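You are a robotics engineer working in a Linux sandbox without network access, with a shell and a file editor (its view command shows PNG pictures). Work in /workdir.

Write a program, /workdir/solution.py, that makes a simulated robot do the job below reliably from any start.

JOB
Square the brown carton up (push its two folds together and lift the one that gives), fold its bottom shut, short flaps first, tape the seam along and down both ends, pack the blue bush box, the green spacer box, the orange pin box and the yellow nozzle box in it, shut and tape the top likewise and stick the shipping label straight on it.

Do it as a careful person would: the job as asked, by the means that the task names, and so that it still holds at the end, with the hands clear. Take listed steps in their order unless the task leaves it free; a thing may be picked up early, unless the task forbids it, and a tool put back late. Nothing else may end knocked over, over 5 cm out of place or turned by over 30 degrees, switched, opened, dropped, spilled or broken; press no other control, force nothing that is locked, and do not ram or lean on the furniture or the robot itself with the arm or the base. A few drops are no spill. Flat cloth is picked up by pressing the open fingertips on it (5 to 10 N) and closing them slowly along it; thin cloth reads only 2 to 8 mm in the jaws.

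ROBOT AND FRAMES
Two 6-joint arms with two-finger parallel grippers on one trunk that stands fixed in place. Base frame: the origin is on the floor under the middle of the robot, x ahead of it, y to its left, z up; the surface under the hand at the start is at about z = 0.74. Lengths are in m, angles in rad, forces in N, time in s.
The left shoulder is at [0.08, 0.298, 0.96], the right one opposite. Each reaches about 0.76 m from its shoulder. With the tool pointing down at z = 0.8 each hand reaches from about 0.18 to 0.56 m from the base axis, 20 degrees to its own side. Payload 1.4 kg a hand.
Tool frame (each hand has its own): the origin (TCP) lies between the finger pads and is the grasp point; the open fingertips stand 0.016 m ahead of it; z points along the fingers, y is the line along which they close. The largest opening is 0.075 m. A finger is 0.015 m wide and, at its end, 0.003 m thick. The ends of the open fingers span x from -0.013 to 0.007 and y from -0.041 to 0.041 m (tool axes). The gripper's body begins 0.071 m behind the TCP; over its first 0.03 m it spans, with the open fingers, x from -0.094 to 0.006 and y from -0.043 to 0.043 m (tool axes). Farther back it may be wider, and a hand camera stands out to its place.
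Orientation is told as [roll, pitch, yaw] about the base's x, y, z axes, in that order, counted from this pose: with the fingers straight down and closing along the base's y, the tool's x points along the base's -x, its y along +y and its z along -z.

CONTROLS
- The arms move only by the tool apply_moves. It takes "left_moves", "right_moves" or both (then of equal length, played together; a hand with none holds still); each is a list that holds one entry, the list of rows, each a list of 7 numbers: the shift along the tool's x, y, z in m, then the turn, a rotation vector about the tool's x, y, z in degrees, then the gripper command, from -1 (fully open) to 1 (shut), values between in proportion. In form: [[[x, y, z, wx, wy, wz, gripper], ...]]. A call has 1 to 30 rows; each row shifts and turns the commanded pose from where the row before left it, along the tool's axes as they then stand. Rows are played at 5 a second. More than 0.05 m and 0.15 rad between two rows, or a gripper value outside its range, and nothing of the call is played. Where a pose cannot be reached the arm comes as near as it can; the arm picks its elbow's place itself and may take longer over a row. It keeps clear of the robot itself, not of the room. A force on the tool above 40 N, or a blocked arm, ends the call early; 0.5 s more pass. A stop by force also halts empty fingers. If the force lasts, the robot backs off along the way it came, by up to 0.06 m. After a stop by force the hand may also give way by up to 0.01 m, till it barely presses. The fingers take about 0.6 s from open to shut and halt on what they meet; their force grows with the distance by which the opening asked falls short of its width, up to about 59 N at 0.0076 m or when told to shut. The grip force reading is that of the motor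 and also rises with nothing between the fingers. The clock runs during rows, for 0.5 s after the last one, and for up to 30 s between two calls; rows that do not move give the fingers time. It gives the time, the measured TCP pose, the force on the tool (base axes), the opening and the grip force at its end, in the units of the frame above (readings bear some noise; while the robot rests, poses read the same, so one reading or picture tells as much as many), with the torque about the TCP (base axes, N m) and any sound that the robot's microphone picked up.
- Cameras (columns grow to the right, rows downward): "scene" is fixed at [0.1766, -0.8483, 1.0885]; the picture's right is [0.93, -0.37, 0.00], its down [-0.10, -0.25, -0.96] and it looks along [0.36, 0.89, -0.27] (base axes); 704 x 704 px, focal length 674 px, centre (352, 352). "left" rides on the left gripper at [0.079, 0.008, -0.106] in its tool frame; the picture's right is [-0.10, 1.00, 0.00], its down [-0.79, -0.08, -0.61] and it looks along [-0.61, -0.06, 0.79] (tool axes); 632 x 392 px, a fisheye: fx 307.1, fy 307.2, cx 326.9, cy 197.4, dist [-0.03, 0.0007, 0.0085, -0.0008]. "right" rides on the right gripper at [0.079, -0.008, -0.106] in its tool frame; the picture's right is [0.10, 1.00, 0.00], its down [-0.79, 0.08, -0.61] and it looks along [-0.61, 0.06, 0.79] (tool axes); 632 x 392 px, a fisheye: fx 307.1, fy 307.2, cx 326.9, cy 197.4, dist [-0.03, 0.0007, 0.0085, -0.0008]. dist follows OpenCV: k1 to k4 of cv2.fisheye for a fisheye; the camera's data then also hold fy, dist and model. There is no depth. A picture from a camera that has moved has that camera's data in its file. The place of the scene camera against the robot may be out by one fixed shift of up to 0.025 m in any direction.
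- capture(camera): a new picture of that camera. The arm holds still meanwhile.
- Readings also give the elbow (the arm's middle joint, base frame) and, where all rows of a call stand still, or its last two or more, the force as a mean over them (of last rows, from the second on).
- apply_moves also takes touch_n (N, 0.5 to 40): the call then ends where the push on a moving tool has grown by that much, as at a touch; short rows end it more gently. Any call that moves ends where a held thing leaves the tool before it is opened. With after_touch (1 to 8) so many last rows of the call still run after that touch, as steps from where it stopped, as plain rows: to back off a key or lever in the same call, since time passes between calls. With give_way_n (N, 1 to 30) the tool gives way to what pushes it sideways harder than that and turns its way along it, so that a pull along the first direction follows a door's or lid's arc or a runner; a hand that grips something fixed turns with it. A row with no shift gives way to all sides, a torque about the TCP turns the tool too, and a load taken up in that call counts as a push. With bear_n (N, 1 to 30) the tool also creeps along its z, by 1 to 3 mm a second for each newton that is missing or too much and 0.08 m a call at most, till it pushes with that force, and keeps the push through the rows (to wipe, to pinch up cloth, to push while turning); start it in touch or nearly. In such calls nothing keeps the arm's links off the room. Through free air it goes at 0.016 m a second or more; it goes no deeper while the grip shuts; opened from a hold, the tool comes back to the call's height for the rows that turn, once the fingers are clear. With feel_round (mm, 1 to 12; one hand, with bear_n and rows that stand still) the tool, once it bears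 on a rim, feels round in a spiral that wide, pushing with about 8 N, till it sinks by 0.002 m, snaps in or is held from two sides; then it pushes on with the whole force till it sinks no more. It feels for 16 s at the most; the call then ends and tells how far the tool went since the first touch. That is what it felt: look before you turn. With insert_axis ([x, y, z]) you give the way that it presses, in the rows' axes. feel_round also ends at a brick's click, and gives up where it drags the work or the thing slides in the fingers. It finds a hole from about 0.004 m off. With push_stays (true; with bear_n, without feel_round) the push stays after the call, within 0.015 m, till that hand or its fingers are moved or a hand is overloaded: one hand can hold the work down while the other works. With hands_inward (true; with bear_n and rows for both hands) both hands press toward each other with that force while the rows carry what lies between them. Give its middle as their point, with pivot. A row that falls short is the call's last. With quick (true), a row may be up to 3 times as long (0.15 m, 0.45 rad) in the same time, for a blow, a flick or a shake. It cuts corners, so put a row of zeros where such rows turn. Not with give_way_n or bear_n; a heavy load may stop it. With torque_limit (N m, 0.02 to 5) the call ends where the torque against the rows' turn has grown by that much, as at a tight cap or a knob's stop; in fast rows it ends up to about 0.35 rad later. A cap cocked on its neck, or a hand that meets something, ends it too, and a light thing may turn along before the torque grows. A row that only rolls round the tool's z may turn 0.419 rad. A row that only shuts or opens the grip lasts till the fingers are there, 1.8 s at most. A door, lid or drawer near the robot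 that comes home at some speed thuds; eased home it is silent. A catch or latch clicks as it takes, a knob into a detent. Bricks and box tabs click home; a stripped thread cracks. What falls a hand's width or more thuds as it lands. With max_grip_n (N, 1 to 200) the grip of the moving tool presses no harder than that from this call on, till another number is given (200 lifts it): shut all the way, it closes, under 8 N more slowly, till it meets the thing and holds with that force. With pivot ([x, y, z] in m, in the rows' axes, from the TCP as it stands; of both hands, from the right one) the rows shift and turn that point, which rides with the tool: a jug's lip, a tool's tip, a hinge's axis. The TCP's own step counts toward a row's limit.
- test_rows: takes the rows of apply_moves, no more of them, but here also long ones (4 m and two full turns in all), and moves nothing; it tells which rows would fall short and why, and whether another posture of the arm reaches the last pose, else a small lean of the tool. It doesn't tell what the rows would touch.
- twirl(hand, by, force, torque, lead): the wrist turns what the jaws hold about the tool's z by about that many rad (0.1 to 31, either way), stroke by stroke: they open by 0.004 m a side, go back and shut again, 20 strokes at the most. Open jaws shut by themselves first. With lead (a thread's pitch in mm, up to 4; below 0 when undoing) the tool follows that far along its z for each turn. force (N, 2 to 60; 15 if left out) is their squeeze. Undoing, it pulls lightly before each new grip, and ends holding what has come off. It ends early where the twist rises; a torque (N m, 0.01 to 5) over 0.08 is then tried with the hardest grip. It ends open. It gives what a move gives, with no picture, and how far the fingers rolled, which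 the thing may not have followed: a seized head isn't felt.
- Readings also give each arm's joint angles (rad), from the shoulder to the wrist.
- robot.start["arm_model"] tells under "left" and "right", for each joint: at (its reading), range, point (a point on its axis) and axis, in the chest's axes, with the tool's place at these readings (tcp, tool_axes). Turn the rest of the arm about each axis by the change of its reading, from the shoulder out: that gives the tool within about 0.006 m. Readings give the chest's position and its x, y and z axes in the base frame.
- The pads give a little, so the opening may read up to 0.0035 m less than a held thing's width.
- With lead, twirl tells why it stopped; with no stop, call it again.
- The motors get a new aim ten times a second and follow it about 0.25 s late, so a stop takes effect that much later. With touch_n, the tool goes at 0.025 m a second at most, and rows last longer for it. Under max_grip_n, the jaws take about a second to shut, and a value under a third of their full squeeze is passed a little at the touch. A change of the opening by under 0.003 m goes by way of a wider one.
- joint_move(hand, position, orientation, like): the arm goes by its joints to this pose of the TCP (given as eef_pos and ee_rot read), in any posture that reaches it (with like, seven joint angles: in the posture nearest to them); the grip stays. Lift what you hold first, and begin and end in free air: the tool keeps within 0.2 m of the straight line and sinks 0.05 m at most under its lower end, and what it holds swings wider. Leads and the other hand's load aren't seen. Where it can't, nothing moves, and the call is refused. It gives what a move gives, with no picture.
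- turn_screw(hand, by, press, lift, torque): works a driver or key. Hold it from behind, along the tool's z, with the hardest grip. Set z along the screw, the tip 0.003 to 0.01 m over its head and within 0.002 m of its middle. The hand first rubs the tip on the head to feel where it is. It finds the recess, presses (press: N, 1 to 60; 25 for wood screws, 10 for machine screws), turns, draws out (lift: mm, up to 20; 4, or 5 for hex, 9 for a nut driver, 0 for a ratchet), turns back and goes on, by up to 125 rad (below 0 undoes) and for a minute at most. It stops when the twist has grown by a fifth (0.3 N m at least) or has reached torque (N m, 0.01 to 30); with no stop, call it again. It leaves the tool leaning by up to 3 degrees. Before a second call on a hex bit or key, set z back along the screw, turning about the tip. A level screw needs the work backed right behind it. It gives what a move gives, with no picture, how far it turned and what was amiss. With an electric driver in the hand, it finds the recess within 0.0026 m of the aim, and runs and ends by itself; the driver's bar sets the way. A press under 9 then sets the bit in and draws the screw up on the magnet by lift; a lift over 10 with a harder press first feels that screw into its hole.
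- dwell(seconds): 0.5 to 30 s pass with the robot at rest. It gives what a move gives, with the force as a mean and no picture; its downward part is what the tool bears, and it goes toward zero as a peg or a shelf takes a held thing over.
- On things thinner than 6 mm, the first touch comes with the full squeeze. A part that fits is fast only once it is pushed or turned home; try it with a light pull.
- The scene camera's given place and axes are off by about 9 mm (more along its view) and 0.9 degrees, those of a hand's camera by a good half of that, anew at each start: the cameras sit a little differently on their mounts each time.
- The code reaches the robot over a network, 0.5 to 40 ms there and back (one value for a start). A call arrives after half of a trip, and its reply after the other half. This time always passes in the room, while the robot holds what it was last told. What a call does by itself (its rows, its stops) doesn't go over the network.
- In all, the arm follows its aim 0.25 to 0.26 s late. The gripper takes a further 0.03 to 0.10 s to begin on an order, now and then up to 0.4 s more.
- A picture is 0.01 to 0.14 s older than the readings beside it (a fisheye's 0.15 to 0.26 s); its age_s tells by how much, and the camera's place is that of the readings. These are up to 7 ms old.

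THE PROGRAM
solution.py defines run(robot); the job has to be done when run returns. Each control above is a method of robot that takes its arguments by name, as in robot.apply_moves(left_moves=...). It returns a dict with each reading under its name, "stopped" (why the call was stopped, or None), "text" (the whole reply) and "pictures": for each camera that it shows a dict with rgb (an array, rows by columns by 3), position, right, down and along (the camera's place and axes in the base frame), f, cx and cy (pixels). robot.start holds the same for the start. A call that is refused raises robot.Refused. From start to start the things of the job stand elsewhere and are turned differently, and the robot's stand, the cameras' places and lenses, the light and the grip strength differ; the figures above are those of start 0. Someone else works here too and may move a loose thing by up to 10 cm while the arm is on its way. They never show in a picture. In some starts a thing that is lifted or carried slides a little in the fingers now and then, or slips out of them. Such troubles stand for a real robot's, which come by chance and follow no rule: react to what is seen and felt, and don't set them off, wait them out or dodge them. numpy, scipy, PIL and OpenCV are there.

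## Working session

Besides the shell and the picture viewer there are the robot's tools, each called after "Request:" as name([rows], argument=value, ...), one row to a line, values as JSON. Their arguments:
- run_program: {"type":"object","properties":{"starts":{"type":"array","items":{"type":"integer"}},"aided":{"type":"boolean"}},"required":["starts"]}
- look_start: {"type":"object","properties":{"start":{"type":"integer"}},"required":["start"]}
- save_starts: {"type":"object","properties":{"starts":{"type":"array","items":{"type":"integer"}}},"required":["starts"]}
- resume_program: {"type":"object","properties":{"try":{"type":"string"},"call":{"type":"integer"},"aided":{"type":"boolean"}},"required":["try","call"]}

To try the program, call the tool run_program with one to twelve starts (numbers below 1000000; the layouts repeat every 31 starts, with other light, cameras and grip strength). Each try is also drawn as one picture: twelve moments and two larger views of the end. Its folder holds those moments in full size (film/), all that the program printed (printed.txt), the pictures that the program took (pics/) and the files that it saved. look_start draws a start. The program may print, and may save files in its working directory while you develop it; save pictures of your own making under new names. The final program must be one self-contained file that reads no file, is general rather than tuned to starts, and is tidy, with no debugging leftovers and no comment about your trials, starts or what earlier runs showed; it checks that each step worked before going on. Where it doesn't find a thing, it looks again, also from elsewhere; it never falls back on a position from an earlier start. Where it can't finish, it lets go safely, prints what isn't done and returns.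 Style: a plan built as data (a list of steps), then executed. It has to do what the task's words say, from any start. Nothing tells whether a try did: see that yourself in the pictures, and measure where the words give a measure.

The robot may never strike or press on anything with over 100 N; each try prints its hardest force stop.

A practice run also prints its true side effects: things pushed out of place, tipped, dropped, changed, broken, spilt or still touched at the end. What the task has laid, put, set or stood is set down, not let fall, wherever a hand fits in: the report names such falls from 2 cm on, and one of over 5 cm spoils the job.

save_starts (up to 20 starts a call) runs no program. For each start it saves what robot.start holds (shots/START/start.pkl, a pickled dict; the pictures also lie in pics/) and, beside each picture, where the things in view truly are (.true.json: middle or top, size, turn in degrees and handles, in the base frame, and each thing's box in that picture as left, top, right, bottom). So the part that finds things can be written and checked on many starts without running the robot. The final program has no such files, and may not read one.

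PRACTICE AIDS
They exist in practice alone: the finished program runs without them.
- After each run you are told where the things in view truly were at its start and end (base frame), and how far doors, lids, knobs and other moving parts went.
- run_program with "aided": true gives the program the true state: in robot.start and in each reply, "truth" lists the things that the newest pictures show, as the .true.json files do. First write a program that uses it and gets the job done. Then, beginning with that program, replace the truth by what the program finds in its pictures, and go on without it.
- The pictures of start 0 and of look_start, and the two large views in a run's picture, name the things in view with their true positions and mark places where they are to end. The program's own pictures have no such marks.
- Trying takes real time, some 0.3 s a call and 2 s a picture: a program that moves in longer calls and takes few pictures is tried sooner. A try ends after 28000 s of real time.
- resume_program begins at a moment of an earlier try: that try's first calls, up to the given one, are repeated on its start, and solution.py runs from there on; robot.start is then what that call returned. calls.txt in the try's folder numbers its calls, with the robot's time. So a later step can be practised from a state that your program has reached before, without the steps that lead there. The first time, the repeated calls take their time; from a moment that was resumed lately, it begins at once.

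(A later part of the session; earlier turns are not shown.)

Request:
run_program(starts=[55,19,18,20,23,25,27,28,30,22,26,29], aided=true)

```text
start 55: the program ran to its end; ended at 578 s after 360 calls; force stops 2, the hardest at 40 N; side effects: pk carton front bottom is still touched; picture: runs/098_start55/film.png
truly, at the start (base frame, m): brown carton middle [0.501, -0.229, 0.742], turned -68.0 degrees; blue bush box middle [0.439, 0.017, 0.759], turned 77.0 degrees; brown carton inside top [0.46, -0.245, 0.828], turned -68.0 degrees; green spacer box middle [0.442, 0.179, 0.757], turned 103.0 degrees; orange pin box middle [0.72, -0.058, 0.755], turned -64.0 degrees; yellow nozzle box middle [0.561, -0.009, 0.758], turned -81.0 degrees; shipping label middle [0.744, 0.086, 0.815], turned -119.0 degrees; brown carton left bottom flap middle [0.405, -0.229, 0.749], turned to 0.0 degrees (shut 90.0, open 0.0); brown carton front bottom flap middle [0.414, -0.263, 0.742], turned to 0.0 degrees (shut 90.0, open 0.0); brown carton left wall middle [0.488, -0.196, 0.749], turned to 2.0 degrees (shut 90.0, open 0.0); brown carton back bottom flap middle [0.477, -0.421, 0.752], turned to 0.0 degrees (shut 90.0, open 0.0); brown carton left top flap middle [0.572, -0.163, 0.749], turned to 0.0 degrees (shut 90.0, open 0.0); brown carton front top flap middle [0.588, -0.194, 0.742], turned to 0.0 degrees (shut 90.0, open 0.0); brown carton back wall middle [0.564, -0.386, 0.752], turned to 178.0 degrees (shut 90.0, open 0.0); brown carton right bottom flap middle [0.494, -0.452, 0.745], turned to -0.0 degrees (shut 90.0, open 0.0); brown carton right wall middle [0.577, -0.419, 0.745], turned to 2.0 degrees (shut 90.0, open 0.0)
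truly, at the end (base frame, m): brown carton middle [0.198, -0.007, 0.764], turned -90.0 degrees; blue bush box middle [0.415, 0.334, 0.759], turned 91.0 degrees; green spacer box middle [0.451, 0.189, 0.757], turned 101.0 degrees; orange pin box middle [0.496, 0.131, 0.755], turned -103.0 degrees; yellow nozzle box middle [0.415, 0.26, 0.758], turned -90.0 degrees; shipping label middle [0.744, 0.086, 0.815], turned -119.0 degrees; brown carton back bottom flap middle [0.24, -0.008, 0.922], turned to 45.5 degrees (shut 90.0, open 0.0); brown carton back wall middle [0.319, -0.008, 0.888], turned to 90.3 degrees (shut 90.0, open 0.0); brown carton right bottom flap middle [0.224, -0.086, 0.86], turned to 87.2 degrees (shut 90.0, open 0.0); brown carton back top flap middle [0.386, -0.008, 0.822], turned to 1.0 degrees (shut 90.0, open 0.0); brown carton right wall middle [0.258, -0.129, 0.826], turned to 89.7 degrees (shut 90.0, open 0.0); brown carton left bottom flap middle [0.227, 0.071, 0.856], turned to 94.4 degrees (shut 90.0, open 0.0); brown carton front bottom flap middle [0.166, -0.007, 0.842], turned to 51.2 degrees (shut 90.0, open 0.0); brown carton left wall middle [0.258, 0.115, 0.826], turned to 89.7 degrees (shut 90.0, open 0.0); brown carton right top flap middle [0.323, -0.129, 0.763], turned to 0.5 degrees (shut 90.0, open 0.0); brown carton left top flap middle [0.323, 0.114, 0.763], turned to 0.3 degrees (shut 90.0, open 0.0)
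truly, parts that move: brown carton left bottom flap turns from 90 (shut) to 0 (open) degrees: 0 at the start, 0 to 159.4 on the way, 94.4 at the end; brown carton front bottom flap turns from 90 (shut) to 0 (open) degrees: 0 at the start, -3 to 90.3 on the way, 51.2 at the end; brown carton left wall turns from 90 (shut) to 0 (open) degrees: 2 at the start, 2 to 135 on the way, 89.7 at the end; brown carton back bottom flap turns from 90 (shut) to 0 (open) degrees: 0 at the start, -3.9 to 90.3 on the way, 45.5 at the end; brown carton left top flap turns from 90 (shut) to 0 (open) degrees: 0 at the start, 0 to 0.7 on the way, 0.3 at the end; brown carton front top flap turns from 90 (shut) to 0 (open) degrees: 0 at the start, -0.9 to 7.7 on the way, 1 at the end; brown carton back wall turns from 90 (shut) to 0 (open) degrees: 178 at the start, 45 to 178 on the way, 90.3 at the end; brown carton right bottom flap turns from 90 (shut) to 0 (open) degrees: -0 at the start, -0 to 98.1 on the way, 87.2 at the end
0#27   NOTE #51 t102 shift_a_box:94>take_box:57 stopped in row 4 (right hand): the force on the tool passed its limit at 40 N (the readings are from after the stop); th
  NOTE #70 t135 shift_a_box:94>take_box:60 stopped in row 3 (right hand): the held thing left the tool
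1#95 2#124 3#142 4#153 5#259   NOTE #262 t412 move_gun:147>take_gun:89 stopped in row 6 (right hand): the force on the tool passed its limit at 40 N (the readings are from after the stop); th
FAILED 6 #360 the carton does not stand as it should

start 19: the program ran to its end; ended at 1036 s after 658 calls; force stops 0; side effects: none; picture: runs/098_start19/film.png
truly, at the start (base frame, m): brown carton middle [0.495, -0.23, 0.742], turned -94.0 degrees; blue bush box middle [0.328, -0.015, 0.759], turned -53.0 degrees; brown carton inside top [0.451, -0.226, 0.828], turned -94.0 degrees; green spacer box middle [0.382, 0.097, 0.757], turned -25.0 degrees; orange pin box middle [0.449, -0.015, 0.755], turned 79.0 degrees; yellow nozzle box middle [0.517, 0.093, 0.758], turned 22.0 degrees; shipping label middle [0.606, 0.015, 0.815], turned -97.0 degrees; brown carton front bottom flap middle [0.402, -0.223, 0.742], turned to 0.0 degrees (shut 90.0, open 0.0); brown carton left bottom flap middle [0.408, -0.188, 0.749], turned to 0.0 degrees (shut 90.0, open 0.0); brown carton back bottom flap middle [0.389, -0.392, 0.752], turned to 0.0 degrees (shut 90.0, open 0.0); brown carton right bottom flap middle [0.39, -0.428, 0.745], turned to -0.0 degrees (shut 90.0, open 0.0); brown carton left wall middle [0.498, -0.195, 0.749], turned to 2.0 degrees (shut 90.0, open 0.0); brown carton back wall middle [0.483, -0.399, 0.752], turned to 178.0 degrees (shut 90.0, open 0.0); brown carton right wall middle [0.48, -0.434, 0.745], turned to 2.0 degrees (shut 90.0, open 0.0); notes bin middle [0.52, 0.265, 0.802], turned -90.0 degrees; brown carton left top flap middle [0.587, -0.201, 0.749], turned to 0.0 degrees (shut 90.0, open 0.0)
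truly, at the end (base frame, m): brown carton middle [0.378, -0.2, 0.792], turned 156.0 degrees; shipping label middle [0.399, -0.146, 0.845], turned -116.0 degrees; brown carton front top flap middle [0.395, -0.161, 0.843], turned to 90.2 degrees (shut 90.0, open 0.0); brown carton right top flap middle [0.34, -0.088, 0.833], turned to 98.0 degrees (shut 90.0, open 0.0); brown carton back top flap middle [0.43, -0.08, 0.843], turned to 90.1 degrees (shut 90.0, open 0.0); brown carton right wall middle [0.301, -0.071, 0.792], turned to 89.5 degrees (shut 90.0, open 0.0); notes bin middle [0.52, 0.265, 0.802], turned -90.0 degrees; brown carton left wall middle [0.524, -0.17, 0.792], turned to 89.5 degrees (shut 90.0, open 0.0); brown carton back wall middle [0.447, -0.041, 0.792], turned to 90.5 degrees (shut 90.0, open 0.0)
truly, parts that move: brown carton front bottom flap turns from 90 (shut) to 0 (open) degrees: 0 at the start, -2.9 to 90.3 on the way, 90 at the end; brown carton left bottom flap turns from 90 (shut) to 0 (open) degrees: 0 at the start, 0 to 164.6 on the way, 89.7 at the end; brown carton back bottom flap turns from 90 (shut) to 0 (open) degrees: 0 at the start, -2.4 to 90.3 on the way, 90 at the end; brown carton right bottom flap turns from 90 (shut) to 0 (open) degrees: -0 at the start, -0 to 98.8 on the way, 89.7 at the end; brown carton left wall turns from 90 (shut) to 0 (open) degrees: 2 at the start, 2 to 135 on the way, 89.5 at the end; brown carton back wall turns from 90 (shut) to 0 (open) degrees: 178 at the start, 45 to 178 on the way, 90.5 at the end; brown carton right wall turns from 90 (shut) to 0 (open) degrees: 2 at the start, 2 to 135 on the way, 89.5 at the end; brown carton left top flap turns from 90 (shut) to 0 (open) degrees: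 0 at the start, -1.4 to 98.4 on the way, 89.9 at the end
0#21 1#43 2#72 3#93 4#104 5#200 6#288 7#327 8#338 9#355   NOTE #362 t610 pack:38>travel:78 stopped in row 8 (left hand): the held thing left the tool
10#387 11#404 12#421 13#527 14#604 15#625 16#653 17#658 DONE 658 [399 -146 845] [0 -13 5] [76 114 0] y0.9 t0 [0.845, 0.845] tip [-325 360 172] w75.0

start 18: the program ran to its end; ended at 841 s after 542 calls; force stops 0; side effects: pk carton back top is still touched; pk carton front top is still touched; picture: runs/098_start18/film.png
truly, at the start (base frame, m): blue bush box middle [0.386, -0.048, 0.759], turned 119.0 degrees; brown carton inside top [0.535, -0.179, 0.828], turned -121.0 degrees; green spacer box middle [0.385, 0.119, 0.757], turned 171.0 degrees; orange pin box middle [0.482, 0.009, 0.755], turned -160.0 degrees; yellow nozzle box middle [0.582, 0.023, 0.758], turned 91.0 degrees; shipping label middle [0.682, 0.108, 0.815], turned -94.0 degrees; brown carton back bottom flap middle [0.406, -0.3, 0.752], turned to 0.0 degrees (shut 90.0, open 0.0); brown carton right bottom flap middle [0.391, -0.332, 0.745], turned to -0.0 degrees (shut 90.0, open 0.0); brown carton front bottom flap middle [0.493, -0.154, 0.742], turned to 0.0 degrees (shut 90.0, open 0.0); brown carton back wall middle [0.486, -0.348, 0.752], turned to 178.0 degrees (shut 90.0, open 0.0); brown carton right wall middle [0.468, -0.378, 0.745], turned to 2.0 degrees (shut 90.0, open 0.0); brown carton left bottom flap middle [0.514, -0.126, 0.749], turned to 0.0 degrees (shut 90.0, open 0.0); brown carton left wall middle [0.591, -0.172, 0.749], turned to 2.0 degrees (shut 90.0, open 0.0); brown carton back top flap middle [0.567, -0.396, 0.752], turned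 to 0.0 degrees (shut 90.0, open 0.0); brown carton right top flap middle [0.546, -0.424, 0.745], turned to -0.0 degrees (shut 90.0, open 0.0); brown carton front top flap middle [0.654, -0.25, 0.742], turned to 0.0 degrees (shut 90.0, open 0.0)
truly, at the end (base frame, m): brown carton middle [0.386, -0.203, 0.792], turned 154.0 degrees; yellow nozzle box middle [0.501, -0.125, 0.799], turned 63.0 degrees; shipping label middle [0.682, 0.108, 0.815], turned -94.0 degrees; brown carton right top flap middle [0.354, -0.091, 0.836], turned to 94.6 degrees (shut 90.0, open 0.0); brown carton right wall middle [0.315, -0.072, 0.792], turned to 90.3 degrees (shut 90.0, open 0.0); brown carton back top flap middle [0.444, -0.086, 0.85], turned to 80.2 degrees (shut 90.0, open 0.0); brown carton front top flap middle [0.405, -0.164, 0.844], turned to 88.2 degrees (shut 90.0, open 0.0); brown carton right bottom flap middle [0.354, -0.091, 0.745], turned to 89.7 degrees (shut 90.0, open 0.0); brown carton back wall middle [0.463, -0.047, 0.792], turned to 89.7 degrees (shut 90.0, open 0.0); brown carton front bottom flap middle [0.405, -0.164, 0.742], turned to 90.0 degrees (shut 90.0, open 0.0); brown carton left top flap middle [0.495, -0.159, 0.839], turned to 89.6 degrees (shut 90.0, open 0.0); brown carton left wall middle [0.534, -0.179, 0.792], turned to 90.3 degrees (shut 90.0, open 0.0); red tape gun middle [0.643, -0.423, 0.791], turned 174.0 degrees; label feeder middle [0.708, 0.106, 0.777], turned -94.0 degrees; notes bin middle [0.57, 0.265, 0.802], turned -90.0 degrees
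truly, parts that move: brown carton back bottom flap turns from 90 (shut) to 0 (open) degrees: 0 at the start, -3.7 to 90.3 on the way, 90 at the end; brown carton right bottom flap turns from 90 (shut) to 0 (open) degrees: -0 at the start, -0 to 103.2 on the way, 89.7 at the end; brown carton front bottom flap turns from 90 (shut) to 0 (open) degrees: 0 at the start, -4 to 90.3 on the way, 90 at the end; brown carton back wall turns from 90 (shut) to 0 (open) degrees: 178 at the start, 45 to 178 on the way, 89.7 at the end; brown carton right wall turns from 90 (shut) to 0 (open) degrees: 2 at the start, 2 to 135 on the way, 90.3 at the end; brown carton left bottom flap turns from 90 (shut) to 0 (open) degrees: 0 at the start, 0 to 158.1 on the way, 89.7 at the end; brown carton left wall turns from 90 (shut) to 0 (open) degrees: 2 at the start, 2 to 135 on the way, 90.3 at the end; brown carton back top flap turns from 90 (shut) to 0 (open) degrees: 0 at the start, -1.5 to 85.3 on the way, 80.2 at the end
0#21 1#61 2#90 3#110 4#121 5#227 6#316 7#352 8#363 9#380 10#397 11#414 12#431 13#527   NOTE #534 t824 lay_strip:204>travel:78 stopped in row 18 (right hand): the held thing left the tool
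FAILED 14 #542 the gun is not to be seen

start 20: the program ran to its end; ended at 954 s after 623 calls; force stops 1, the hardest at 40 N; side effects: none; picture: runs/098_start20/film.png
truly, at the start (base frame, m): brown carton middle [0.417, -0.159, 0.742], turned -98.0 degrees; blue bush box middle [0.322, 0.041, 0.759], turned 54.0 degrees; brown carton inside top [0.372, -0.153, 0.828], turned -98.0 degrees; green spacer box middle [0.373, 0.164, 0.757], turned 10.0 degrees; orange pin box middle [0.446, 0.052, 0.755], turned -117.0 degrees; yellow nozzle box middle [0.494, 0.185, 0.758], turned 6.0 degrees; shipping label middle [0.674, 0.098, 0.815], turned -93.0 degrees; brown carton left bottom flap middle [0.333, -0.111, 0.749], turned to 0.0 degrees (shut 90.0, open 0.0); brown carton front bottom flap middle [0.324, -0.146, 0.742], turned to 0.0 degrees (shut 90.0, open 0.0); brown carton left wall middle [0.422, -0.124, 0.749], turned to 2.0 degrees (shut 90.0, open 0.0); brown carton back bottom flap middle [0.299, -0.314, 0.752], turned to 0.0 degrees (shut 90.0, open 0.0); brown carton left top flap middle [0.511, -0.137, 0.749], turned to 0.0 degrees (shut 90.0, open 0.0); brown carton front top flap middle [0.509, -0.173, 0.742], turned to 0.0 degrees (shut 90.0, open 0.0); brown carton back wall middle [0.392, -0.327, 0.752], turned to 178.0 degrees (shut 90.0, open 0.0); brown carton right bottom flap middle [0.298, -0.349, 0.745], turned to -0.0 degrees (shut 90.0, open 0.0); brown carton right wall middle [0.387, -0.362, 0.745], turned to 2.0 degrees (shut 90.0, open 0.0)
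truly, at the end (base frame, m): brown carton middle [0.371, -0.184, 0.792], turned 154.0 degrees; shipping label middle [0.396, -0.127, 0.845], turned -117.0 degrees; brown carton front top flap middle [0.39, -0.145, 0.843], turned to 90.2 degrees (shut 90.0, open 0.0); brown carton right top flap middle [0.336, -0.069, 0.835], turned to 95.8 degrees (shut 90.0, open 0.0); brown carton left top flap middle [0.477, -0.14, 0.839], turned to 89.9 degrees (shut 90.0, open 0.0); notes bin middle [0.52, 0.315, 0.802], turned -90.0 degrees; brown carton back top flap middle [0.424, -0.064, 0.843], turned to 90.0 degrees (shut 90.0, open 0.0); brown carton front bottom flap middle [0.39, -0.145, 0.742], turned to 90.0 degrees (shut 90.0, open 0.0); brown carton right wall middle [0.297, -0.051, 0.792], turned to 88.3 degrees (shut 90.0, open 0.0); brown carton left wall middle [0.516, -0.157, 0.792], turned to 88.3 degrees (shut 90.0, open 0.0); brown carton back bottom flap middle [0.424, -0.064, 0.742], turned to 90.0 degrees (shut 90.0, open 0.0); brown carton back wall middle [0.442, -0.025, 0.792], turned to 91.7 degrees (shut 90.0, open 0.0)
truly, parts that move: brown carton left bottom flap turns from 90 (shut) to 0 (open) degrees: 0 at the start, 0 to 162.1 on the way, 89.7 at the end; brown carton front bottom flap turns from 90 (shut) to 0 (open) degrees: 0 at the start, -1.6 to 90.3 on the way, 90 at the end; brown carton left wall turns from 90 (shut) to 0 (open) degrees: 2 at the start, 2 to 135 on the way, 88.3 at the end; brown carton back bottom flap turns from 90 (shut) to 0 (open) degrees: 0 at the start, -0.1 to 90.3 on the way, 90 at the end; brown carton left top flap turns from 90 (shut) to 0 (open) degrees: 0 at the start, -0.1 to 100.5 on the way, 89.9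 at the end; brown carton front top flap turns from 90 (shut) to 0 (open) degrees: 0 at the start, -0.4 to 90.3 on the way, 90.2 at the end; brown carton back wall turns from 90 (shut) to 0 (open) degrees: 178 at the start, 45 to 178 on the way, 91.7 at the end; brown carton right bottom flap turns from 90 (shut) to 0 (open) degrees: -0 at the start, -0 to 100.4 on the way, 89.7 at the end
0#27 1#48 2#77 3#96 4#107 5#203 6#291 7#329 8#330 9#347   NOTE #351 t576 pack:37>take_box:57 stopped in row 4 (left hand): the force on the tool passed its limit at 40 N (the readings are from after the stop); the
10#372 11#389 12#406 13#502 14#579 15#590 16#618 17#623 DONE 623 [396 -127 845] [-1 -20 5] [76 114 0] y-1.2 t0 [0.845, 0.845] tip [-313 334 164] w75.0

start 23: the program ran to its end; ended at 976 s after 624 calls; force stops 0; side effects: none; picture: runs/098_start23/film.png
truly, at the start (base frame, m): brown carton middle [0.481, -0.101, 0.742], turned -69.0 degrees; blue bush box middle [0.393, 0.102, 0.759], turned 24.0 degrees; brown carton inside top [0.44, -0.116, 0.828], turned -69.0 degrees; green spacer box middle [0.476, 0.233, 0.757], turned 111.0 degrees; orange pin box middle [0.499, 0.115, 0.755], turned -62.0 degrees; yellow nozzle box middle [0.598, 0.188, 0.758], turned -23.0 degrees; shipping label middle [0.72, 0.116, 0.815], turned -78.0 degrees; brown carton front bottom flap middle [0.394, -0.134, 0.742], turned to 0.0 degrees (shut 90.0, open 0.0); brown carton left bottom flap middle [0.385, -0.1, 0.749], turned to 0.0 degrees (shut 90.0, open 0.0); brown carton back bottom flap middle [0.454, -0.293, 0.752], turned to 0.0 degrees (shut 90.0, open 0.0); brown carton left wall middle [0.469, -0.068, 0.749], turned to 2.0 degrees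 (shut 90.0, open 0.0); brown carton right bottom flap middle [0.47, -0.324, 0.745], turned to -0.0 degrees (shut 90.0, open 0.0); brown carton back wall middle [0.542, -0.259, 0.752], turned to 178.0 degrees (shut 90.0, open 0.0); brown carton right wall middle [0.555, -0.292, 0.745], turned to 2.0 degrees (shut 90.0, open 0.0); brown carton left top flap middle [0.553, -0.036, 0.749], turned to 0.0 degrees (shut 90.0, open 0.0); brown carton front top flap middle [0.569, -0.067, 0.742], turned to 0.0 degrees (shut 90.0, open 0.0)
truly, at the end (base frame, m): brown carton middle [0.38, -0.192, 0.792], turned 153.0 degrees; shipping label middle [0.406, -0.14, 0.845], turned -117.0 degrees; brown carton front top flap middle [0.399, -0.154, 0.843], turned to 90.2 degrees (shut 90.0, open 0.0); brown carton right top flap middle [0.347, -0.077, 0.834], turned to 97.4 degrees (shut 90.0, open 0.0); brown carton left top flap middle [0.486, -0.15, 0.839], turned to 89.9 degrees (shut 90.0, open 0.0); brown carton back top flap middle [0.434, -0.074, 0.843], turned to 90.1 degrees (shut 90.0, open 0.0); brown carton front bottom flap middle [0.399, -0.154, 0.742], turned to 90.0 degrees (shut 90.0, open 0.0); brown carton right wall middle [0.308, -0.059, 0.792], turned to 88.3 degrees (shut 90.0, open 0.0); brown carton left wall middle [0.526, -0.169, 0.792], turned to 88.3 degrees (shut 90.0, open 0.0); notes bin middle [0.571, 0.371, 0.802], turned -92.0 degrees; red tape gun middle [0.513, -0.488, 0.769], turned 4.0 degrees; brown carton back wall middle [0.454, -0.035, 0.792], turned to 91.7 degrees (shut 90.0, open 0.0)
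truly, parts that move: brown carton front bottom flap turns from 90 (shut) to 0 (open) degrees: 0 at the start, -1.6 to 90.3 on the way, 90 at the end; brown carton left bottom flap turns from 90 (shut) to 0 (open) degrees: 0 at the start, 0 to 161.3 on the way, 89.7 at the end; brown carton back bottom flap turns from 90 (shut) to 0 (open) degrees: 0 at the start, 0 to 90.3 on the way, 90 at the end; brown carton left wall turns from 90 (shut) to 0 (open) degrees: 2 at the start, 2 to 135 on the way, 88.3 at the end; brown carton right bottom flap turns from 90 (shut) to 0 (open) degrees: -0 at the start, -0 to 101.4 on the way, 89.7 at the end; brown carton back wall turns from 90 (shut) to 0 (open) degrees: 178 at the start, 45 to 178 on the way, 91.7 at the end; brown carton right wall turns from 90 (shut) to 0 (open) degrees: 2 at the start, 2 to 135 on the way, 88.3 at the end; brown carton left top flap turns from 90 (shut) to 0 (open) degrees: 0 at the start, 0 to 98.1 on the way, 89.9 at the end
0#21 1#32 2#61 3#81 4#92 5#188 6#276 7#313 8#338 9#355 10#372 11#389 12#406 13#502 14#580 15#591 16#619 17#624 DONE 624 [406 -140 845] [2 -24 5] [76 114 0] y0.5 t0 [0.845, 0.846] tip [-332 331 163] w75.0

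start 25: the program ran to its end; ended at 1005 s after 642 calls; force stops 0; side effects: none; picture: runs/098_start25/film.png
truly, at the start (base frame, m): brown carton middle [0.45, -0.095, 0.742], turned -90.0 degrees; blue bush box middle [0.469, 0.175, 0.759], turned 85.0 degrees; brown carton inside top [0.405, -0.095, 0.828], turned -90.0 degrees; green spacer box middle [0.338, 0.102, 0.757], turned 144.0 degrees; orange pin box middle [0.495, 0.058, 0.755], turned -78.0 degrees; yellow nozzle box middle [0.311, 0.283, 0.758], turned -106.0 degrees; shipping label middle [0.62, 0.155, 0.815], turned -90.0 degrees; brown carton front bottom flap middle [0.356, -0.095, 0.742], turned to 0.0 degrees (shut 90.0, open 0.0); brown carton left bottom flap middle [0.36, -0.06, 0.749], turned to 0.0 degrees (shut 90.0, open 0.0); brown carton back bottom flap middle [0.356, -0.265, 0.752], turned to 0.0 degrees (shut 90.0, open 0.0); brown carton left wall middle [0.45, -0.06, 0.749], turned to 2.0 degrees (shut 90.0, open 0.0); brown carton right bottom flap middle [0.36, -0.3, 0.745], turned to -0.0 degrees (shut 90.0, open 0.0); brown carton back wall middle [0.45, -0.265, 0.752], turned to 178.0 degrees (shut 90.0, open 0.0); brown carton right wall middle [0.45, -0.3, 0.745], turned to 2.0 degrees (shut 90.0, open 0.0); brown carton left top flap middle [0.54, -0.06, 0.749], turned to 0.0 degrees (shut 90.0, open 0.0); brown carton front top flap middle [0.544, -0.095, 0.742], turned to 0.0 degrees (shut 90.0, open 0.0)
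truly, at the end (base frame, m): brown carton middle [0.374, -0.208, 0.792], turned 151.0 degrees; shipping label middle [0.404, -0.154, 0.845], turned -121.0 degrees; brown carton front top flap middle [0.395, -0.17, 0.843], turned to 90.2 degrees (shut 90.0, open 0.0); brown carton right top flap middle [0.346, -0.093, 0.834], turned to 97.4 degrees (shut 90.0, open 0.0); brown carton left top flap middle [0.483, -0.17, 0.839], turned to 89.9 degrees (shut 90.0, open 0.0); notes bin middle [0.52, 0.365, 0.802], turned -90.0 degrees; brown carton back top flap middle [0.434, -0.092, 0.843], turned to 90.1 degrees (shut 90.0, open 0.0); brown carton front bottom flap middle [0.395, -0.17, 0.742], turned to 90.0 degrees (shut 90.0, open 0.0); brown carton right wall middle [0.308, -0.072, 0.792], turned to 88.9 degrees (shut 90.0, open 0.0); brown carton left wall middle [0.521, -0.19, 0.792], turned to 88.9 degrees (shut 90.0, open 0.0); red tape gun middle [0.479, -0.508, 0.769], turned 9.0 degrees; brown carton back wall middle [0.455, -0.055, 0.792], turned to 91.1 degrees (shut 90.0, open 0.0)
truly, parts that move: brown carton front bottom flap turns from 90 (shut) to 0 (open) degrees: 0 at the start, -1.2 to 90.3 on the way, 90 at the end; brown carton left bottom flap turns from 90 (shut) to 0 (open) degrees: 0 at the start, 0 to 165.2 on the way, 89.7 at the end; brown carton back bottom flap turns from 90 (shut) to 0 (open) degrees: 0 at the start, -0.1 to 90.3 on the way, 90 at the end; brown carton left wall turns from 90 (shut) to 0 (open) degrees: 2 at the start, 2 to 135 on the way, 88.9 at the end; brown carton right bottom flap turns from 90 (shut) to 0 (open) degrees: -0 at the start, -0 to 102.6 on the way, 89.7 at the end; brown carton back wall turns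 from 90 (shut) to 0 (open) degrees: 178 at the start, 45 to 178 on the way, 91.1 at the end; brown carton right wall turns from 90 (shut) to 0 (open) degrees: 2 at the start, 2 to 135 on the way, 88.9 at the end; brown carton left top flap turns from 90 (shut) to 0 (open) degrees: 0 at the start, -2.6 to 99.8 on the way, 89.9 at the end
0#21   NOTE #39 t82 set_box:77>travel:78 stopped in row 8 (left hand): the held thing left the tool
1#55 2#84 3#104 4#125 5#221 6#309 7#346 8#357 9#374 10#391 11#408 12#425 13#521 14#598 15#609 16#637 17#642 DONE 642 [404 -154 845] [1 -17 5] [76 114 0] y-2.1 t0 [0.845, 0.845] tip [-344 345 156] w75.0

start 27: the program ran to its end; ended at 940 s after 603 calls; force stops 0; side effects: none; picture: runs/098_start27/film.png
truly, at the start (base frame, m): brown carton middle [0.491, -0.15, 0.742], turned -98.0 degrees; blue bush box middle [0.284, 0.082, 0.759], turned -174.0 degrees; brown carton inside top [0.447, -0.143, 0.828], turned -98.0 degrees; green spacer box middle [0.271, 0.262, 0.757], turned -12.0 degrees; orange pin box middle [0.448, 0.053, 0.755], turned -95.0 degrees; yellow nozzle box middle [0.495, 0.163, 0.758], turned 65.0 degrees; shipping label middle [0.604, 0.065, 0.815], turned -77.0 degrees; brown carton left bottom flap middle [0.407, -0.102, 0.749], turned to 0.0 degrees (shut 90.0, open 0.0); brown carton front bottom flap middle [0.398, -0.136, 0.742], turned to 0.0 degrees (shut 90.0, open 0.0); brown carton back bottom flap middle [0.374, -0.304, 0.752], turned to 0.0 degrees (shut 90.0, open 0.0); brown carton left wall middle [0.496, -0.115, 0.749], turned to 2.0 degrees (shut 90.0, open 0.0); brown carton right bottom flap middle [0.373, -0.34, 0.745], turned to -0.0 degrees (shut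 90.0, open 0.0); notes bin middle [0.47, 0.315, 0.802], turned -90.0 degrees; brown carton back wall middle [0.467, -0.318, 0.752], turned to 178.0 degrees (shut 90.0, open 0.0); brown carton right wall middle [0.462, -0.353, 0.745], turned to 2.0 degrees (shut 90.0, open 0.0); brown carton left top flap middle [0.585, -0.128, 0.749], turned to 0.0 degrees (shut 90.0, open 0.0)
truly, at the end (base frame, m): brown carton middle [0.362, -0.204, 0.792], turned 152.0 degrees; shipping label middle [0.387, -0.151, 0.845], turned -120.0 degrees; brown carton front top flap middle [0.382, -0.166, 0.843], turned to 90.2 degrees (shut 90.0, open 0.0); brown carton right top flap middle [0.331, -0.088, 0.834], turned to 97.1 degrees (shut 90.0, open 0.0); brown carton left top flap middle [0.469, -0.164, 0.839], turned to 89.9 degrees (shut 90.0, open 0.0); notes bin middle [0.47, 0.317, 0.802], turned -91.0 degrees; brown carton back top flap middle [0.419, -0.086, 0.843], turned to 90.0 degrees (shut 90.0, open 0.0); brown carton front bottom flap middle [0.382, -0.166, 0.742], turned to 90.0 degrees (shut 90.0, open 0.0); brown carton right wall middle [0.293, -0.069, 0.792], turned to 88.3 degrees (shut 90.0, open 0.0); brown carton left wall middle [0.508, -0.183, 0.792], turned to 88.3 degrees (shut 90.0, open 0.0); brown carton back wall middle [0.439, -0.048, 0.792], turned to 91.7 degrees (shut 90.0, open 0.0); red tape gun middle [0.476, -0.598, 0.769], turned -1.0 degrees
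truly, parts that move: brown carton left bottom flap turns from 90 (shut) to 0 (open) degrees: 0 at the start, 0 to 163.2 on the way, 89.7 at the end; brown carton front bottom flap turns from 90 (shut) to 0 (open) degrees: 0 at the start, -2.7 to 90.3 on the way, 90 at the end; brown carton back bottom flap turns from 90 (shut) to 0 (open) degrees: 0 at the start, -2.3 to 90.3 on the way, 90 at the end; brown carton left wall turns from 90 (shut) to 0 (open) degrees: 2 at the start, 2 to 135 on the way, 88.3 at the end; brown carton right bottom flap turns from 90 (shut) to 0 (open) degrees: -0 at the start, -0 to 105.5 on the way, 89.7 at the end; brown carton back wall turns from 90 (shut) to 0 (open) degrees: 178 at the start, 45 to 178 on the way, 91.7 at the end; brown carton right wall turns from 90 (shut) to 0 (open) degrees: 2 at the start, 2 to 135 on the way, 88.3 at the end; brown carton left top flap turns from 90 (shut) to 0 (open) degrees: 0 at the start, 0 to 100.3 on the way, 89.9 at the end
0#21 1#22 2#51 3#71 4#82 5#178 6#266 7#306 8#317 9#334 10#351 11#369 12#386 13#482 14#559 15#570 16#598 17#603 DONE 603 [387 -151 845] [-3 -19 5] [76 114 0] y-1.1 t0 [0.845, 0.846] tip [-332 349 169] w74.9

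start 28: the program ran to its end; ended at 938 s after 614 calls; force stops 0; side effects: none; picture: runs/098_start28/film.png
truly, at the start (base frame, m): brown carton middle [0.408, -0.129, 0.742], turned -78.0 degrees; blue bush box middle [0.445, 0.084, 0.759], turned 123.0 degrees; brown carton inside top [0.364, -0.139, 0.828], turned -78.0 degrees; green spacer box middle [0.392, 0.24, 0.757], turned 25.0 degrees; orange pin box middle [0.567, 0.111, 0.755], turned -116.0 degrees; yellow nozzle box middle [0.492, 0.211, 0.758], turned 154.0 degrees; shipping label middle [0.696, 0.16, 0.815], turned -73.0 degrees; brown carton left bottom flap middle [0.313, -0.114, 0.749], turned to 0.0 degrees (shut 90.0, open 0.0); brown carton front bottom flap middle [0.316, -0.149, 0.742], turned to 0.0 degrees (shut 90.0, open 0.0); brown carton left wall middle [0.4, -0.095, 0.749], turned to 2.0 degrees (shut 90.0, open 0.0); brown carton left top flap middle [0.488, -0.076, 0.749], turned to 0.0 degrees (shut 90.0, open 0.0); brown carton back bottom flap middle [0.352, -0.315, 0.752], turned to 0.0 degrees (shut 90.0, open 0.0); brown carton front top flap middle [0.5, -0.11, 0.742], turned to 0.0 degrees (shut 90.0, open 0.0); brown carton back wall middle [0.444, -0.296, 0.752], turned to 178.0 degrees (shut 90.0, open 0.0); brown carton right bottom flap middle [0.363, -0.349, 0.745], turned to -0.0 degrees (shut 90.0, open 0.0); notes bin middle [0.57, 0.365, 0.802], turned -90.0 degrees
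truly, at the end (base frame, m): brown carton middle [0.384, -0.213, 0.792], turned 156.0 degrees; brown carton inside top [0.42, -0.134, 0.748], turned 156.0 degrees; shipping label middle [0.408, -0.157, 0.845], turned -116.0 degrees; brown carton front top flap middle [0.402, -0.174, 0.843], turned to 90.1 degrees (shut 90.0, open 0.0); brown carton right top flap middle [0.347, -0.099, 0.834], turned to 96.5 degrees (shut 90.0, open 0.0); brown carton left top flap middle [0.49, -0.166, 0.839], turned to 89.9 degrees (shut 90.0, open 0.0); brown carton back top flap middle [0.434, -0.092, 0.843], turned to 90.1 degrees (shut 90.0, open 0.0); brown carton right wall middle [0.307, -0.082, 0.792], turned to 88.4 degrees (shut 90.0, open 0.0); brown carton front bottom flap middle [0.402, -0.174, 0.742], turned to 90.0 degrees (shut 90.0, open 0.0); brown carton left wall middle [0.529, -0.183, 0.792], turned to 88.4 degrees (shut 90.0, open 0.0); notes bin middle [0.57, 0.365, 0.802], turned -90.0 degrees; brown carton back bottom flap middle [0.434, -0.092, 0.742], turned to 90.0 degrees (shut 90.0, open 0.0); brown carton back wall middle [0.452, -0.053, 0.792], turned to 91.6 degrees (shut 90.0, open 0.0); red tape gun middle [0.587, -0.494, 0.769], turned 27.0 degrees
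truly, parts that move: brown carton left bottom flap turns from 90 (shut) to 0 (open) degrees: 0 at the start, 0 to 163.9 on the way, 89.7 at the end; brown carton front bottom flap turns from 90 (shut) to 0 (open) degrees: 0 at the start, -2.7 to 90.3 on the way, 90 at the end; brown carton left wall turns from 90 (shut) to 0 (open) degrees: 2 at the start, 2 to 135 on the way, 88.4 at the end; brown carton left top flap turns from 90 (shut) to 0 (open) degrees: 0 at the start, 0 to 98.1 on the way, 89.9 at the end; brown carton back bottom flap turns from 90 (shut) to 0 (open) degrees: 0 at the start, -4.2 to 90.3 on the way, 90 at the end; brown carton front top flap turns from 90 (shut) to 0 (open) degrees: 0 at the start, -0.9 to 90.3 on the way, 90.1 at the end; brown carton back wall turns from 90 (shut) to 0 (open) degrees: 178 at the start, 45 to 178 on the way, 91.6 at the end; brown carton right bottom flap turns from 90 (shut) to 0 (open) degrees: -0 at the start, -0 to 103.2 on the way, 89.7 at the end
0#21 1#22 2#51 3#70 4#81 5#177 6#268 7#305 8#316 9#333 10#359 11#376 12#393 13#489   NOTE #550 t810 lay_strip:217>roll_tape:186 heard: snap, rip
14#566 15#577 16#609 17#614 DONE 614 [408 -157 845] [4 -8 5] [76 114 0] y0.3 t0 [0.845, 0.845] tip [-330 372 167] w74.7

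start 30: the program ran to its end; ended at 982 s after 630 calls; force stops 0; side effects: none; picture: runs/098_start30/film.png
truly, at the start (base frame, m): brown carton middle [0.438, -0.189, 0.742], turned -80.0 degrees; blue bush box middle [0.371, 0.037, 0.759], turned -40.0 degrees; brown carton inside top [0.394, -0.197, 0.828], turned -80.0 degrees; green spacer box middle [0.5, 0.005, 0.757], turned 61.0 degrees; orange pin box middle [0.593, -0.016, 0.755], turned 180.0 degrees; yellow nozzle box middle [0.51, 0.101, 0.758], turned -166.0 degrees; shipping label middle [0.714, 0.073, 0.815], turned -69.0 degrees; brown carton left bottom flap middle [0.344, -0.17, 0.749], turned to 0.0 degrees (shut 90.0, open 0.0); brown carton front bottom flap middle [0.346, -0.205, 0.742], turned to 0.0 degrees (shut 90.0, open 0.0); brown carton left wall middle [0.432, -0.154, 0.749], turned to 2.0 degrees (shut 90.0, open 0.0); brown carton back bottom flap middle [0.375, -0.372, 0.752], turned to 0.0 degrees (shut 90.0, open 0.0); brown carton left top flap middle [0.521, -0.139, 0.749], turned to 0.0 degrees (shut 90.0, open 0.0); brown carton front top flap middle [0.531, -0.173, 0.742], turned to 0.0 degrees (shut 90.0, open 0.0); brown carton back wall middle [0.468, -0.356, 0.752], turned to 178.0 degrees (shut 90.0, open 0.0); brown carton right bottom flap middle [0.385, -0.406, 0.745], turned to -0.0 degrees (shut 90.0, open 0.0); notes bin middle [0.57, 0.265, 0.802], turned -90.0 degrees
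truly, at the end (base frame, m): brown carton middle [0.365, -0.202, 0.792], turned 153.0 degrees; shipping label middle [0.39, -0.154, 0.845], turned -119.0 degrees; brown carton front top flap middle [0.385, -0.164, 0.843], turned to 90.1 degrees (shut 90.0, open 0.0); brown carton right top flap middle [0.335, -0.089, 0.833], turned to 98.7 degrees (shut 90.0, open 0.0); brown carton left top flap middle [0.476, -0.16, 0.839], turned to 89.8 degrees (shut 90.0, open 0.0); brown carton back top flap middle [0.426, -0.086, 0.843], turned to 90.1 degrees (shut 90.0, open 0.0); brown carton right wall middle [0.297, -0.069, 0.792], turned to 90.3 degrees (shut 90.0, open 0.0); brown carton left wall middle [0.514, -0.18, 0.792], turned to 90.3 degrees (shut 90.0, open 0.0); brown carton back bottom flap middle [0.426, -0.086, 0.742], turned to 90.0 degrees (shut 90.0, open 0.0); notes bin middle [0.57, 0.265, 0.802], turned -90.0 degrees; brown carton back wall middle [0.445, -0.048, 0.792], turned to 89.7 degrees (shut 90.0, open 0.0)
truly, parts that move: brown carton left bottom flap turns from 90 (shut) to 0 (open) degrees: 0 at the start, 0 to 165.1 on the way, 89.7 at the end; brown carton front bottom flap turns from 90 (shut) to 0 (open) degrees: 0 at the start, -2.5 to 90.3 on the way, 90 at the end; brown carton left wall turns from 90 (shut) to 0 (open) degrees: 2 at the start, 2 to 135 on the way, 90.3 at the end; brown carton back bottom flap turns from 90 (shut) to 0 (open) degrees: 0 at the start, -1.7 to 90.3 on the way, 90 at the end; brown carton left top flap turns from 90 (shut) to 0 (open) degrees: 0 at the start, 0 to 98.6 on the way, 89.8 at the end; brown carton front top flap turns from 90 (shut) to 0 (open) degrees: 0 at the start, -0.6 to 90.3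 on the way, 90.1 at the end; brown carton back wall turns from 90 (shut) to 0 (open) degrees: 178 at the start, 45 to 178 on the way, 89.7 at the end; brown carton right bottom flap turns from 90 (shut) to 0 (open) degrees: -0 at the start, -0 to 102.7 on the way, 89.7 at the end
0#21 1#52 2#81 3#100 4#111 5#207 6#296 7#334 8#345 9#362 10#379 11#396 12#413 13#509 14#586 15#597 16#625 17#630 DONE 630 [390 -154 845] [0 -23 5] [76 114 0] y-0.8 t0 [0.845, 0.845] tip [-335 348 162] w75.0

start 22: the program ran to its end; ended at 1152 s after 736 calls; force stops 0; side effects: none; picture: runs/098_start22/film.png
truly, at the start (base frame, m): blue bush box middle [0.431, 0.242, 0.759], turned 151.0 degrees; brown carton inside top [0.432, -0.206, 0.828], turned -79.0 degrees; green spacer box middle [0.573, 0.008, 0.757], turned 175.0 degrees; orange pin box middle [0.557, 0.134, 0.755], turned 170.0 degrees; yellow nozzle box middle [0.737, -0.049, 0.758], turned 84.0 degrees; shipping label middle [0.726, 0.076, 0.815], turned -96.0 degrees; brown carton left bottom flap middle [0.381, -0.18, 0.749], turned to 0.0 degrees (shut 90.0, open 0.0); brown carton front bottom flap middle [0.384, -0.215, 0.742], turned to 0.0 degrees (shut 90.0, open 0.0); brown carton left wall middle [0.469, -0.163, 0.749], turned to 2.0 degrees (shut 90.0, open 0.0); brown carton back bottom flap middle [0.415, -0.382, 0.752], turned to 0.0 degrees (shut 90.0, open 0.0); brown carton right bottom flap middle [0.426, -0.416, 0.745], turned to -0.0 degrees (shut 90.0, open 0.0); brown carton back wall middle [0.508, -0.365, 0.752], turned to 178.0 degrees (shut 90.0, open 0.0); brown carton left top flap middle [0.558, -0.146, 0.749], turned to 0.0 degrees (shut 90.0, open 0.0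); brown carton front top flap middle [0.568, -0.18, 0.742], turned to 0.0 degrees (shut 90.0, open 0.0); brown carton right wall middle [0.514, -0.399, 0.745], turned to 2.0 degrees (shut 90.0, open 0.0); brown carton back top flap middle [0.6, -0.347, 0.752], turned to 0.0 degrees (shut 90.0, open 0.0)
truly, at the end (base frame, m): brown carton middle [0.427, -0.166, 0.792], turned 153.0 degrees; shipping label middle [0.454, -0.12, 0.845], turned -117.0 degrees; brown carton front top flap middle [0.447, -0.128, 0.843], turned to 90.2 degrees (shut 90.0, open 0.0); brown carton right top flap middle [0.394, -0.051, 0.837], turned to 93.3 degrees (shut 90.0, open 0.0); brown carton left top flap middle [0.534, -0.124, 0.839], turned to 89.9 degrees (shut 90.0, open 0.0); brown carton right wall middle [0.355, -0.033, 0.792], turned to 88.4 degrees (shut 90.0, open 0.0); brown carton front bottom flap middle [0.447, -0.128, 0.742], turned to 90.0 degrees (shut 90.0, open 0.0); brown carton back top flap middle [0.481, -0.047, 0.843], turned to 90.1 degrees (shut 90.0, open 0.0); notes bin middle [0.62, 0.265, 0.802], turned -90.0 degrees; brown carton left wall middle [0.573, -0.142, 0.792], turned to 88.4 degrees (shut 90.0, open 0.0); brown carton back wall middle [0.501, -0.009, 0.792], turned to 91.6 degrees (shut 90.0, open 0.0)
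truly, parts that move: brown carton left bottom flap turns from 90 (shut) to 0 (open) degrees: 0 at the start, 0 to 158.9 on the way, 89.7 at the end; brown carton front bottom flap turns from 90 (shut) to 0 (open) degrees: 0 at the start, -2.6 to 90.3 on the way, 90 at the end; brown carton left wall turns from 90 (shut) to 0 (open) degrees: 2 at the start, 2 to 135 on the way, 88.4 at the end; brown carton back bottom flap turns from 90 (shut) to 0 (open) degrees: 0 at the start, -1.7 to 90.3 on the way, 90 at the end; brown carton right bottom flap turns from 90 (shut) to 0 (open) degrees: -0 at the start, -0 to 106.9 on the way, 89.7 at the end; brown carton back wall turns from 90 (shut) to 0 (open) degrees: 178 at the start, 45 to 178 on the way, 91.6 at the end; brown carton left top flap turns from 90 (shut) to 0 (open) degrees: 0 at the start, 0 to 102.1 on the way, 89.9 at the end; brown carton front top flap turns from 90 (shut) to 0 (open) degrees: 0 at the start, -1.2 to 90.3 on the way, 90.2 at the end
0#27 1#68 2#97 3#115 4#126 5#222 6#310 7#352 8#363 9#380 10#397 11#414 12#431 13#527   NOTE #560 t867 lay_strip:209>roll_tape:186 heard: snap, rip
14#692 15#703 16#731 17#736 DONE 736 [454 -120 845] [10 -31 5] [76 114 0] y0.3 t0 [0.845, 0.845] tip [-355 283 156] w74.6

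start 26: the program ran to its end; ended at 975 s after 641 calls; force stops 0; side effects: none; picture: runs/098_start26/film.png
truly, at the start (base frame, m): brown carton middle [0.48, -0.205, 0.742], turned -75.0 degrees; blue bush box middle [0.457, 0.002, 0.759], turned 176.0 degrees; brown carton inside top [0.437, -0.217, 0.828], turned -75.0 degrees; green spacer box middle [0.43, 0.169, 0.757], turned -56.0 degrees; orange pin box middle [0.633, -0.02, 0.755], turned 93.0 degrees; yellow nozzle box middle [0.604, 0.108, 0.758], turned 130.0 degrees; shipping label middle [0.746, 0.049, 0.815], turned -97.0 degrees; brown carton left bottom flap middle [0.384, -0.194, 0.749], turned to 0.0 degrees (shut 90.0, open 0.0); brown carton front bottom flap middle [0.389, -0.229, 0.742], turned to 0.0 degrees (shut 90.0, open 0.0); brown carton left wall middle [0.471, -0.171, 0.749], turned to 2.0 degrees (shut 90.0, open 0.0); brown carton back bottom flap middle [0.433, -0.394, 0.752], turned to 0.0 degrees (shut 90.0, open 0.0); brown carton left top flap middle [0.558, -0.148, 0.749], turned to 0.0 degrees (shut 90.0, open 0.0); brown carton front top flap middle [0.57, -0.181, 0.742], turned to 0.0 degrees (shut 90.0, open 0.0); brown carton back wall middle [0.524, -0.369, 0.752], turned to 178.0 degrees (shut 90.0, open 0.0); brown carton right bottom flap middle [0.446, -0.426, 0.745], turned to -0.0 degrees (shut 90.0, open 0.0); brown carton right wall middle [0.533, -0.403, 0.745], turned to 2.0 degrees (shut 90.0, open 0.0)
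truly, at the end (base frame, m): brown carton middle [0.417, -0.148, 0.792], turned 152.0 degrees; shipping label middle [0.442, -0.101, 0.845], turned -120.0 degrees; brown carton front top flap middle [0.438, -0.11, 0.843], turned to 90.2 degrees (shut 90.0, open 0.0); brown carton right top flap middle [0.387, -0.033, 0.833], turned to 97.5 degrees (shut 90.0, open 0.0); brown carton left top flap middle [0.525, -0.109, 0.839], turned to 89.9 degrees (shut 90.0, open 0.0); brown carton right wall middle [0.349, -0.013, 0.792], turned to 88.4 degrees (shut 90.0, open 0.0); brown carton back top flap middle [0.475, -0.031, 0.843], turned to 90.1 degrees (shut 90.0, open 0.0); brown carton left wall middle [0.564, -0.128, 0.792], turned to 88.4 degrees (shut 90.0, open 0.0); notes bin middle [0.62, 0.265, 0.802], turned -90.0 degrees; brown carton back wall middle [0.495, 0.007, 0.792], turned to 91.6 degrees (shut 90.0, open 0.0); red tape gun middle [0.546, -0.562, 0.769], turned 9.0 degrees
truly, parts that move: brown carton left bottom flap turns from 90 (shut) to 0 (open) degrees: 0 at the start, 0 to 162.7 on the way, 89.7 at the end; brown carton front bottom flap turns from 90 (shut) to 0 (open) degrees: 0 at the start, -1.7 to 90.3 on the way, 90 at the end; brown carton left wall turns from 90 (shut) to 0 (open) degrees: 2 at the start, 2 to 135 on the way, 88.4 at the end; brown carton back bottom flap turns from 90 (shut) to 0 (open) degrees: 0 at the start, -0.3 to 90.3 on the way, 90 at the end; brown carton left top flap turns from 90 (shut) to 0 (open) degrees: 0 at the start, 0 to 99.7 on the way, 89.9 at the end; brown carton front top flap turns from 90 (shut) to 0 (open) degrees: 0 at the start, -0.9 to 90.3 on the way, 90.2 at the end; brown carton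 back wall turns from 90 (shut) to 0 (open) degrees: 178 at the start, 45 to 178 on the way, 91.6 at the end; brown carton right bottom flap turns from 90 (shut) to 0 (open) degrees: -0 at the start, -0 to 103.9 on the way, 89.7 at the end
0#21 1#55 2#84 3#103 4#124 5#220 6#308 7#346 8#357 9#374 10#391 11#408 12#425 13#521 14#597 15#608 16#636 17#641 DONE 641 [442 -101 845] [3 -28 5] [76 114 0] y-1.1 t0 [0.845, 0.845] tip [-351 267 159] w74.6

start 29: the program ran to its end; ended at 1030 s after 650 calls; force stops 0; side effects: none; picture: runs/098_start29/film.png
truly, at the start (base frame, m): brown carton middle [0.441, -0.219, 0.742], turned -89.0 degrees; blue bush box middle [0.378, -0.01, 0.759], turned 111.0 degrees; brown carton inside top [0.396, -0.22, 0.828], turned -89.0 degrees; green spacer box middle [0.389, 0.14, 0.757], turned -17.0 degrees; orange pin box middle [0.729, -0.054, 0.755], turned -53.0 degrees; yellow nozzle box middle [0.511, 0.016, 0.758], turned -34.0 degrees; shipping label middle [0.648, 0.107, 0.815], turned -101.0 degrees; brown carton left bottom flap middle [0.35, -0.186, 0.749], turned to 0.0 degrees (shut 90.0, open 0.0); brown carton front bottom flap middle [0.347, -0.221, 0.742], turned to 0.0 degrees (shut 90.0, open 0.0); brown carton left wall middle [0.44, -0.184, 0.749], turned to 2.0 degrees (shut 90.0, open 0.0); brown carton back bottom flap middle [0.35, -0.391, 0.752], turned to 0.0 degrees (shut 90.0, open 0.0); brown carton back wall middle [0.444, -0.389, 0.752], turned to 178.0 degrees (shut 90.0, open 0.0); brown carton left top flap middle [0.53, -0.183, 0.749], turned to 0.0 degrees (shut 90.0, open 0.0); brown carton right bottom flap middle [0.355, -0.426, 0.745], turned to -0.0 degrees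 (shut 90.0, open 0.0); brown carton front top flap middle [0.535, -0.218, 0.742], turned to 0.0 degrees (shut 90.0, open 0.0); brown carton right wall middle [0.445, -0.425, 0.745], turned to 2.0 degrees (shut 90.0, open 0.0)
truly, at the end (base frame, m): brown carton middle [0.379, -0.207, 0.792], turned 155.0 degrees; shipping label middle [0.407, -0.155, 0.845], turned -116.0 degrees; brown carton front top flap middle [0.398, -0.168, 0.843], turned to 90.2 degrees (shut 90.0, open 0.0); brown carton right top flap middle [0.343, -0.093, 0.834], turned to 97.0 degrees (shut 90.0, open 0.0); brown carton left top flap middle [0.485, -0.162, 0.839], turned to 89.9 degrees (shut 90.0, open 0.0); brown carton back top flap middle [0.431, -0.087, 0.843], turned to 90.1 degrees (shut 90.0, open 0.0); brown carton right wall middle [0.304, -0.075, 0.792], turned to 88.6 degrees (shut 90.0, open 0.0); brown carton left wall middle [0.525, -0.179, 0.792], turned to 88.6 degrees (shut 90.0, open 0.0); notes bin middle [0.57, 0.265, 0.802], turned -90.0 degrees; brown carton back wall middle [0.45, -0.048, 0.792], turned to 91.4 degrees (shut 90.0, open 0.0)
truly, parts that move: brown carton left bottom flap turns from 90 (shut) to 0 (open) degrees: 0 at the start, 0 to 163.2 on the way, 89.7 at the end; brown carton front bottom flap turns from 90 (shut) to 0 (open) degrees: 0 at the start, -3 to 90.3 on the way, 90 at the end; brown carton left wall turns from 90 (shut) to 0 (open) degrees: 2 at the start, 2 to 135 on the way, 88.6 at the end; brown carton back bottom flap turns from 90 (shut) to 0 (open) degrees: 0 at the start, -0.1 to 90.3 on the way, 90 at the end; brown carton back wall turns from 90 (shut) to 0 (open) degrees: 178 at the start, 45 to 178 on the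 way, 91.4 at the end; brown carton left top flap turns from 90 (shut) to 0 (open) degrees: 0 at the start, 0 to 101.8 on the way, 89.9 at the end; brown carton right bottom flap turns from 90 (shut) to 0 (open) degrees: -0 at the start, -0 to 102.5 on the way, 89.7 at the end; brown carton front top flap turns from 90 (shut) to 0 (open) degrees: 0 at the start, -0.8 to 90.3 on the way, 90.2 at the end
0#21   NOTE #58 t124 set_box:77>travel:78 stopped in row 10 (left hand): the held thing left the tool
1#74 2#103 3#122 4#133 5#229 6#317 7#354 8#365 9#382 10#399 11#416 12#433 13#529 14#606 15#617 16#645 17#650 DONE 650 [407 -155 845] [6 -21 5] [76 114 0] y-0.1 t0 [0.845, 0.845] tip [-326 358 157] w75.0
```

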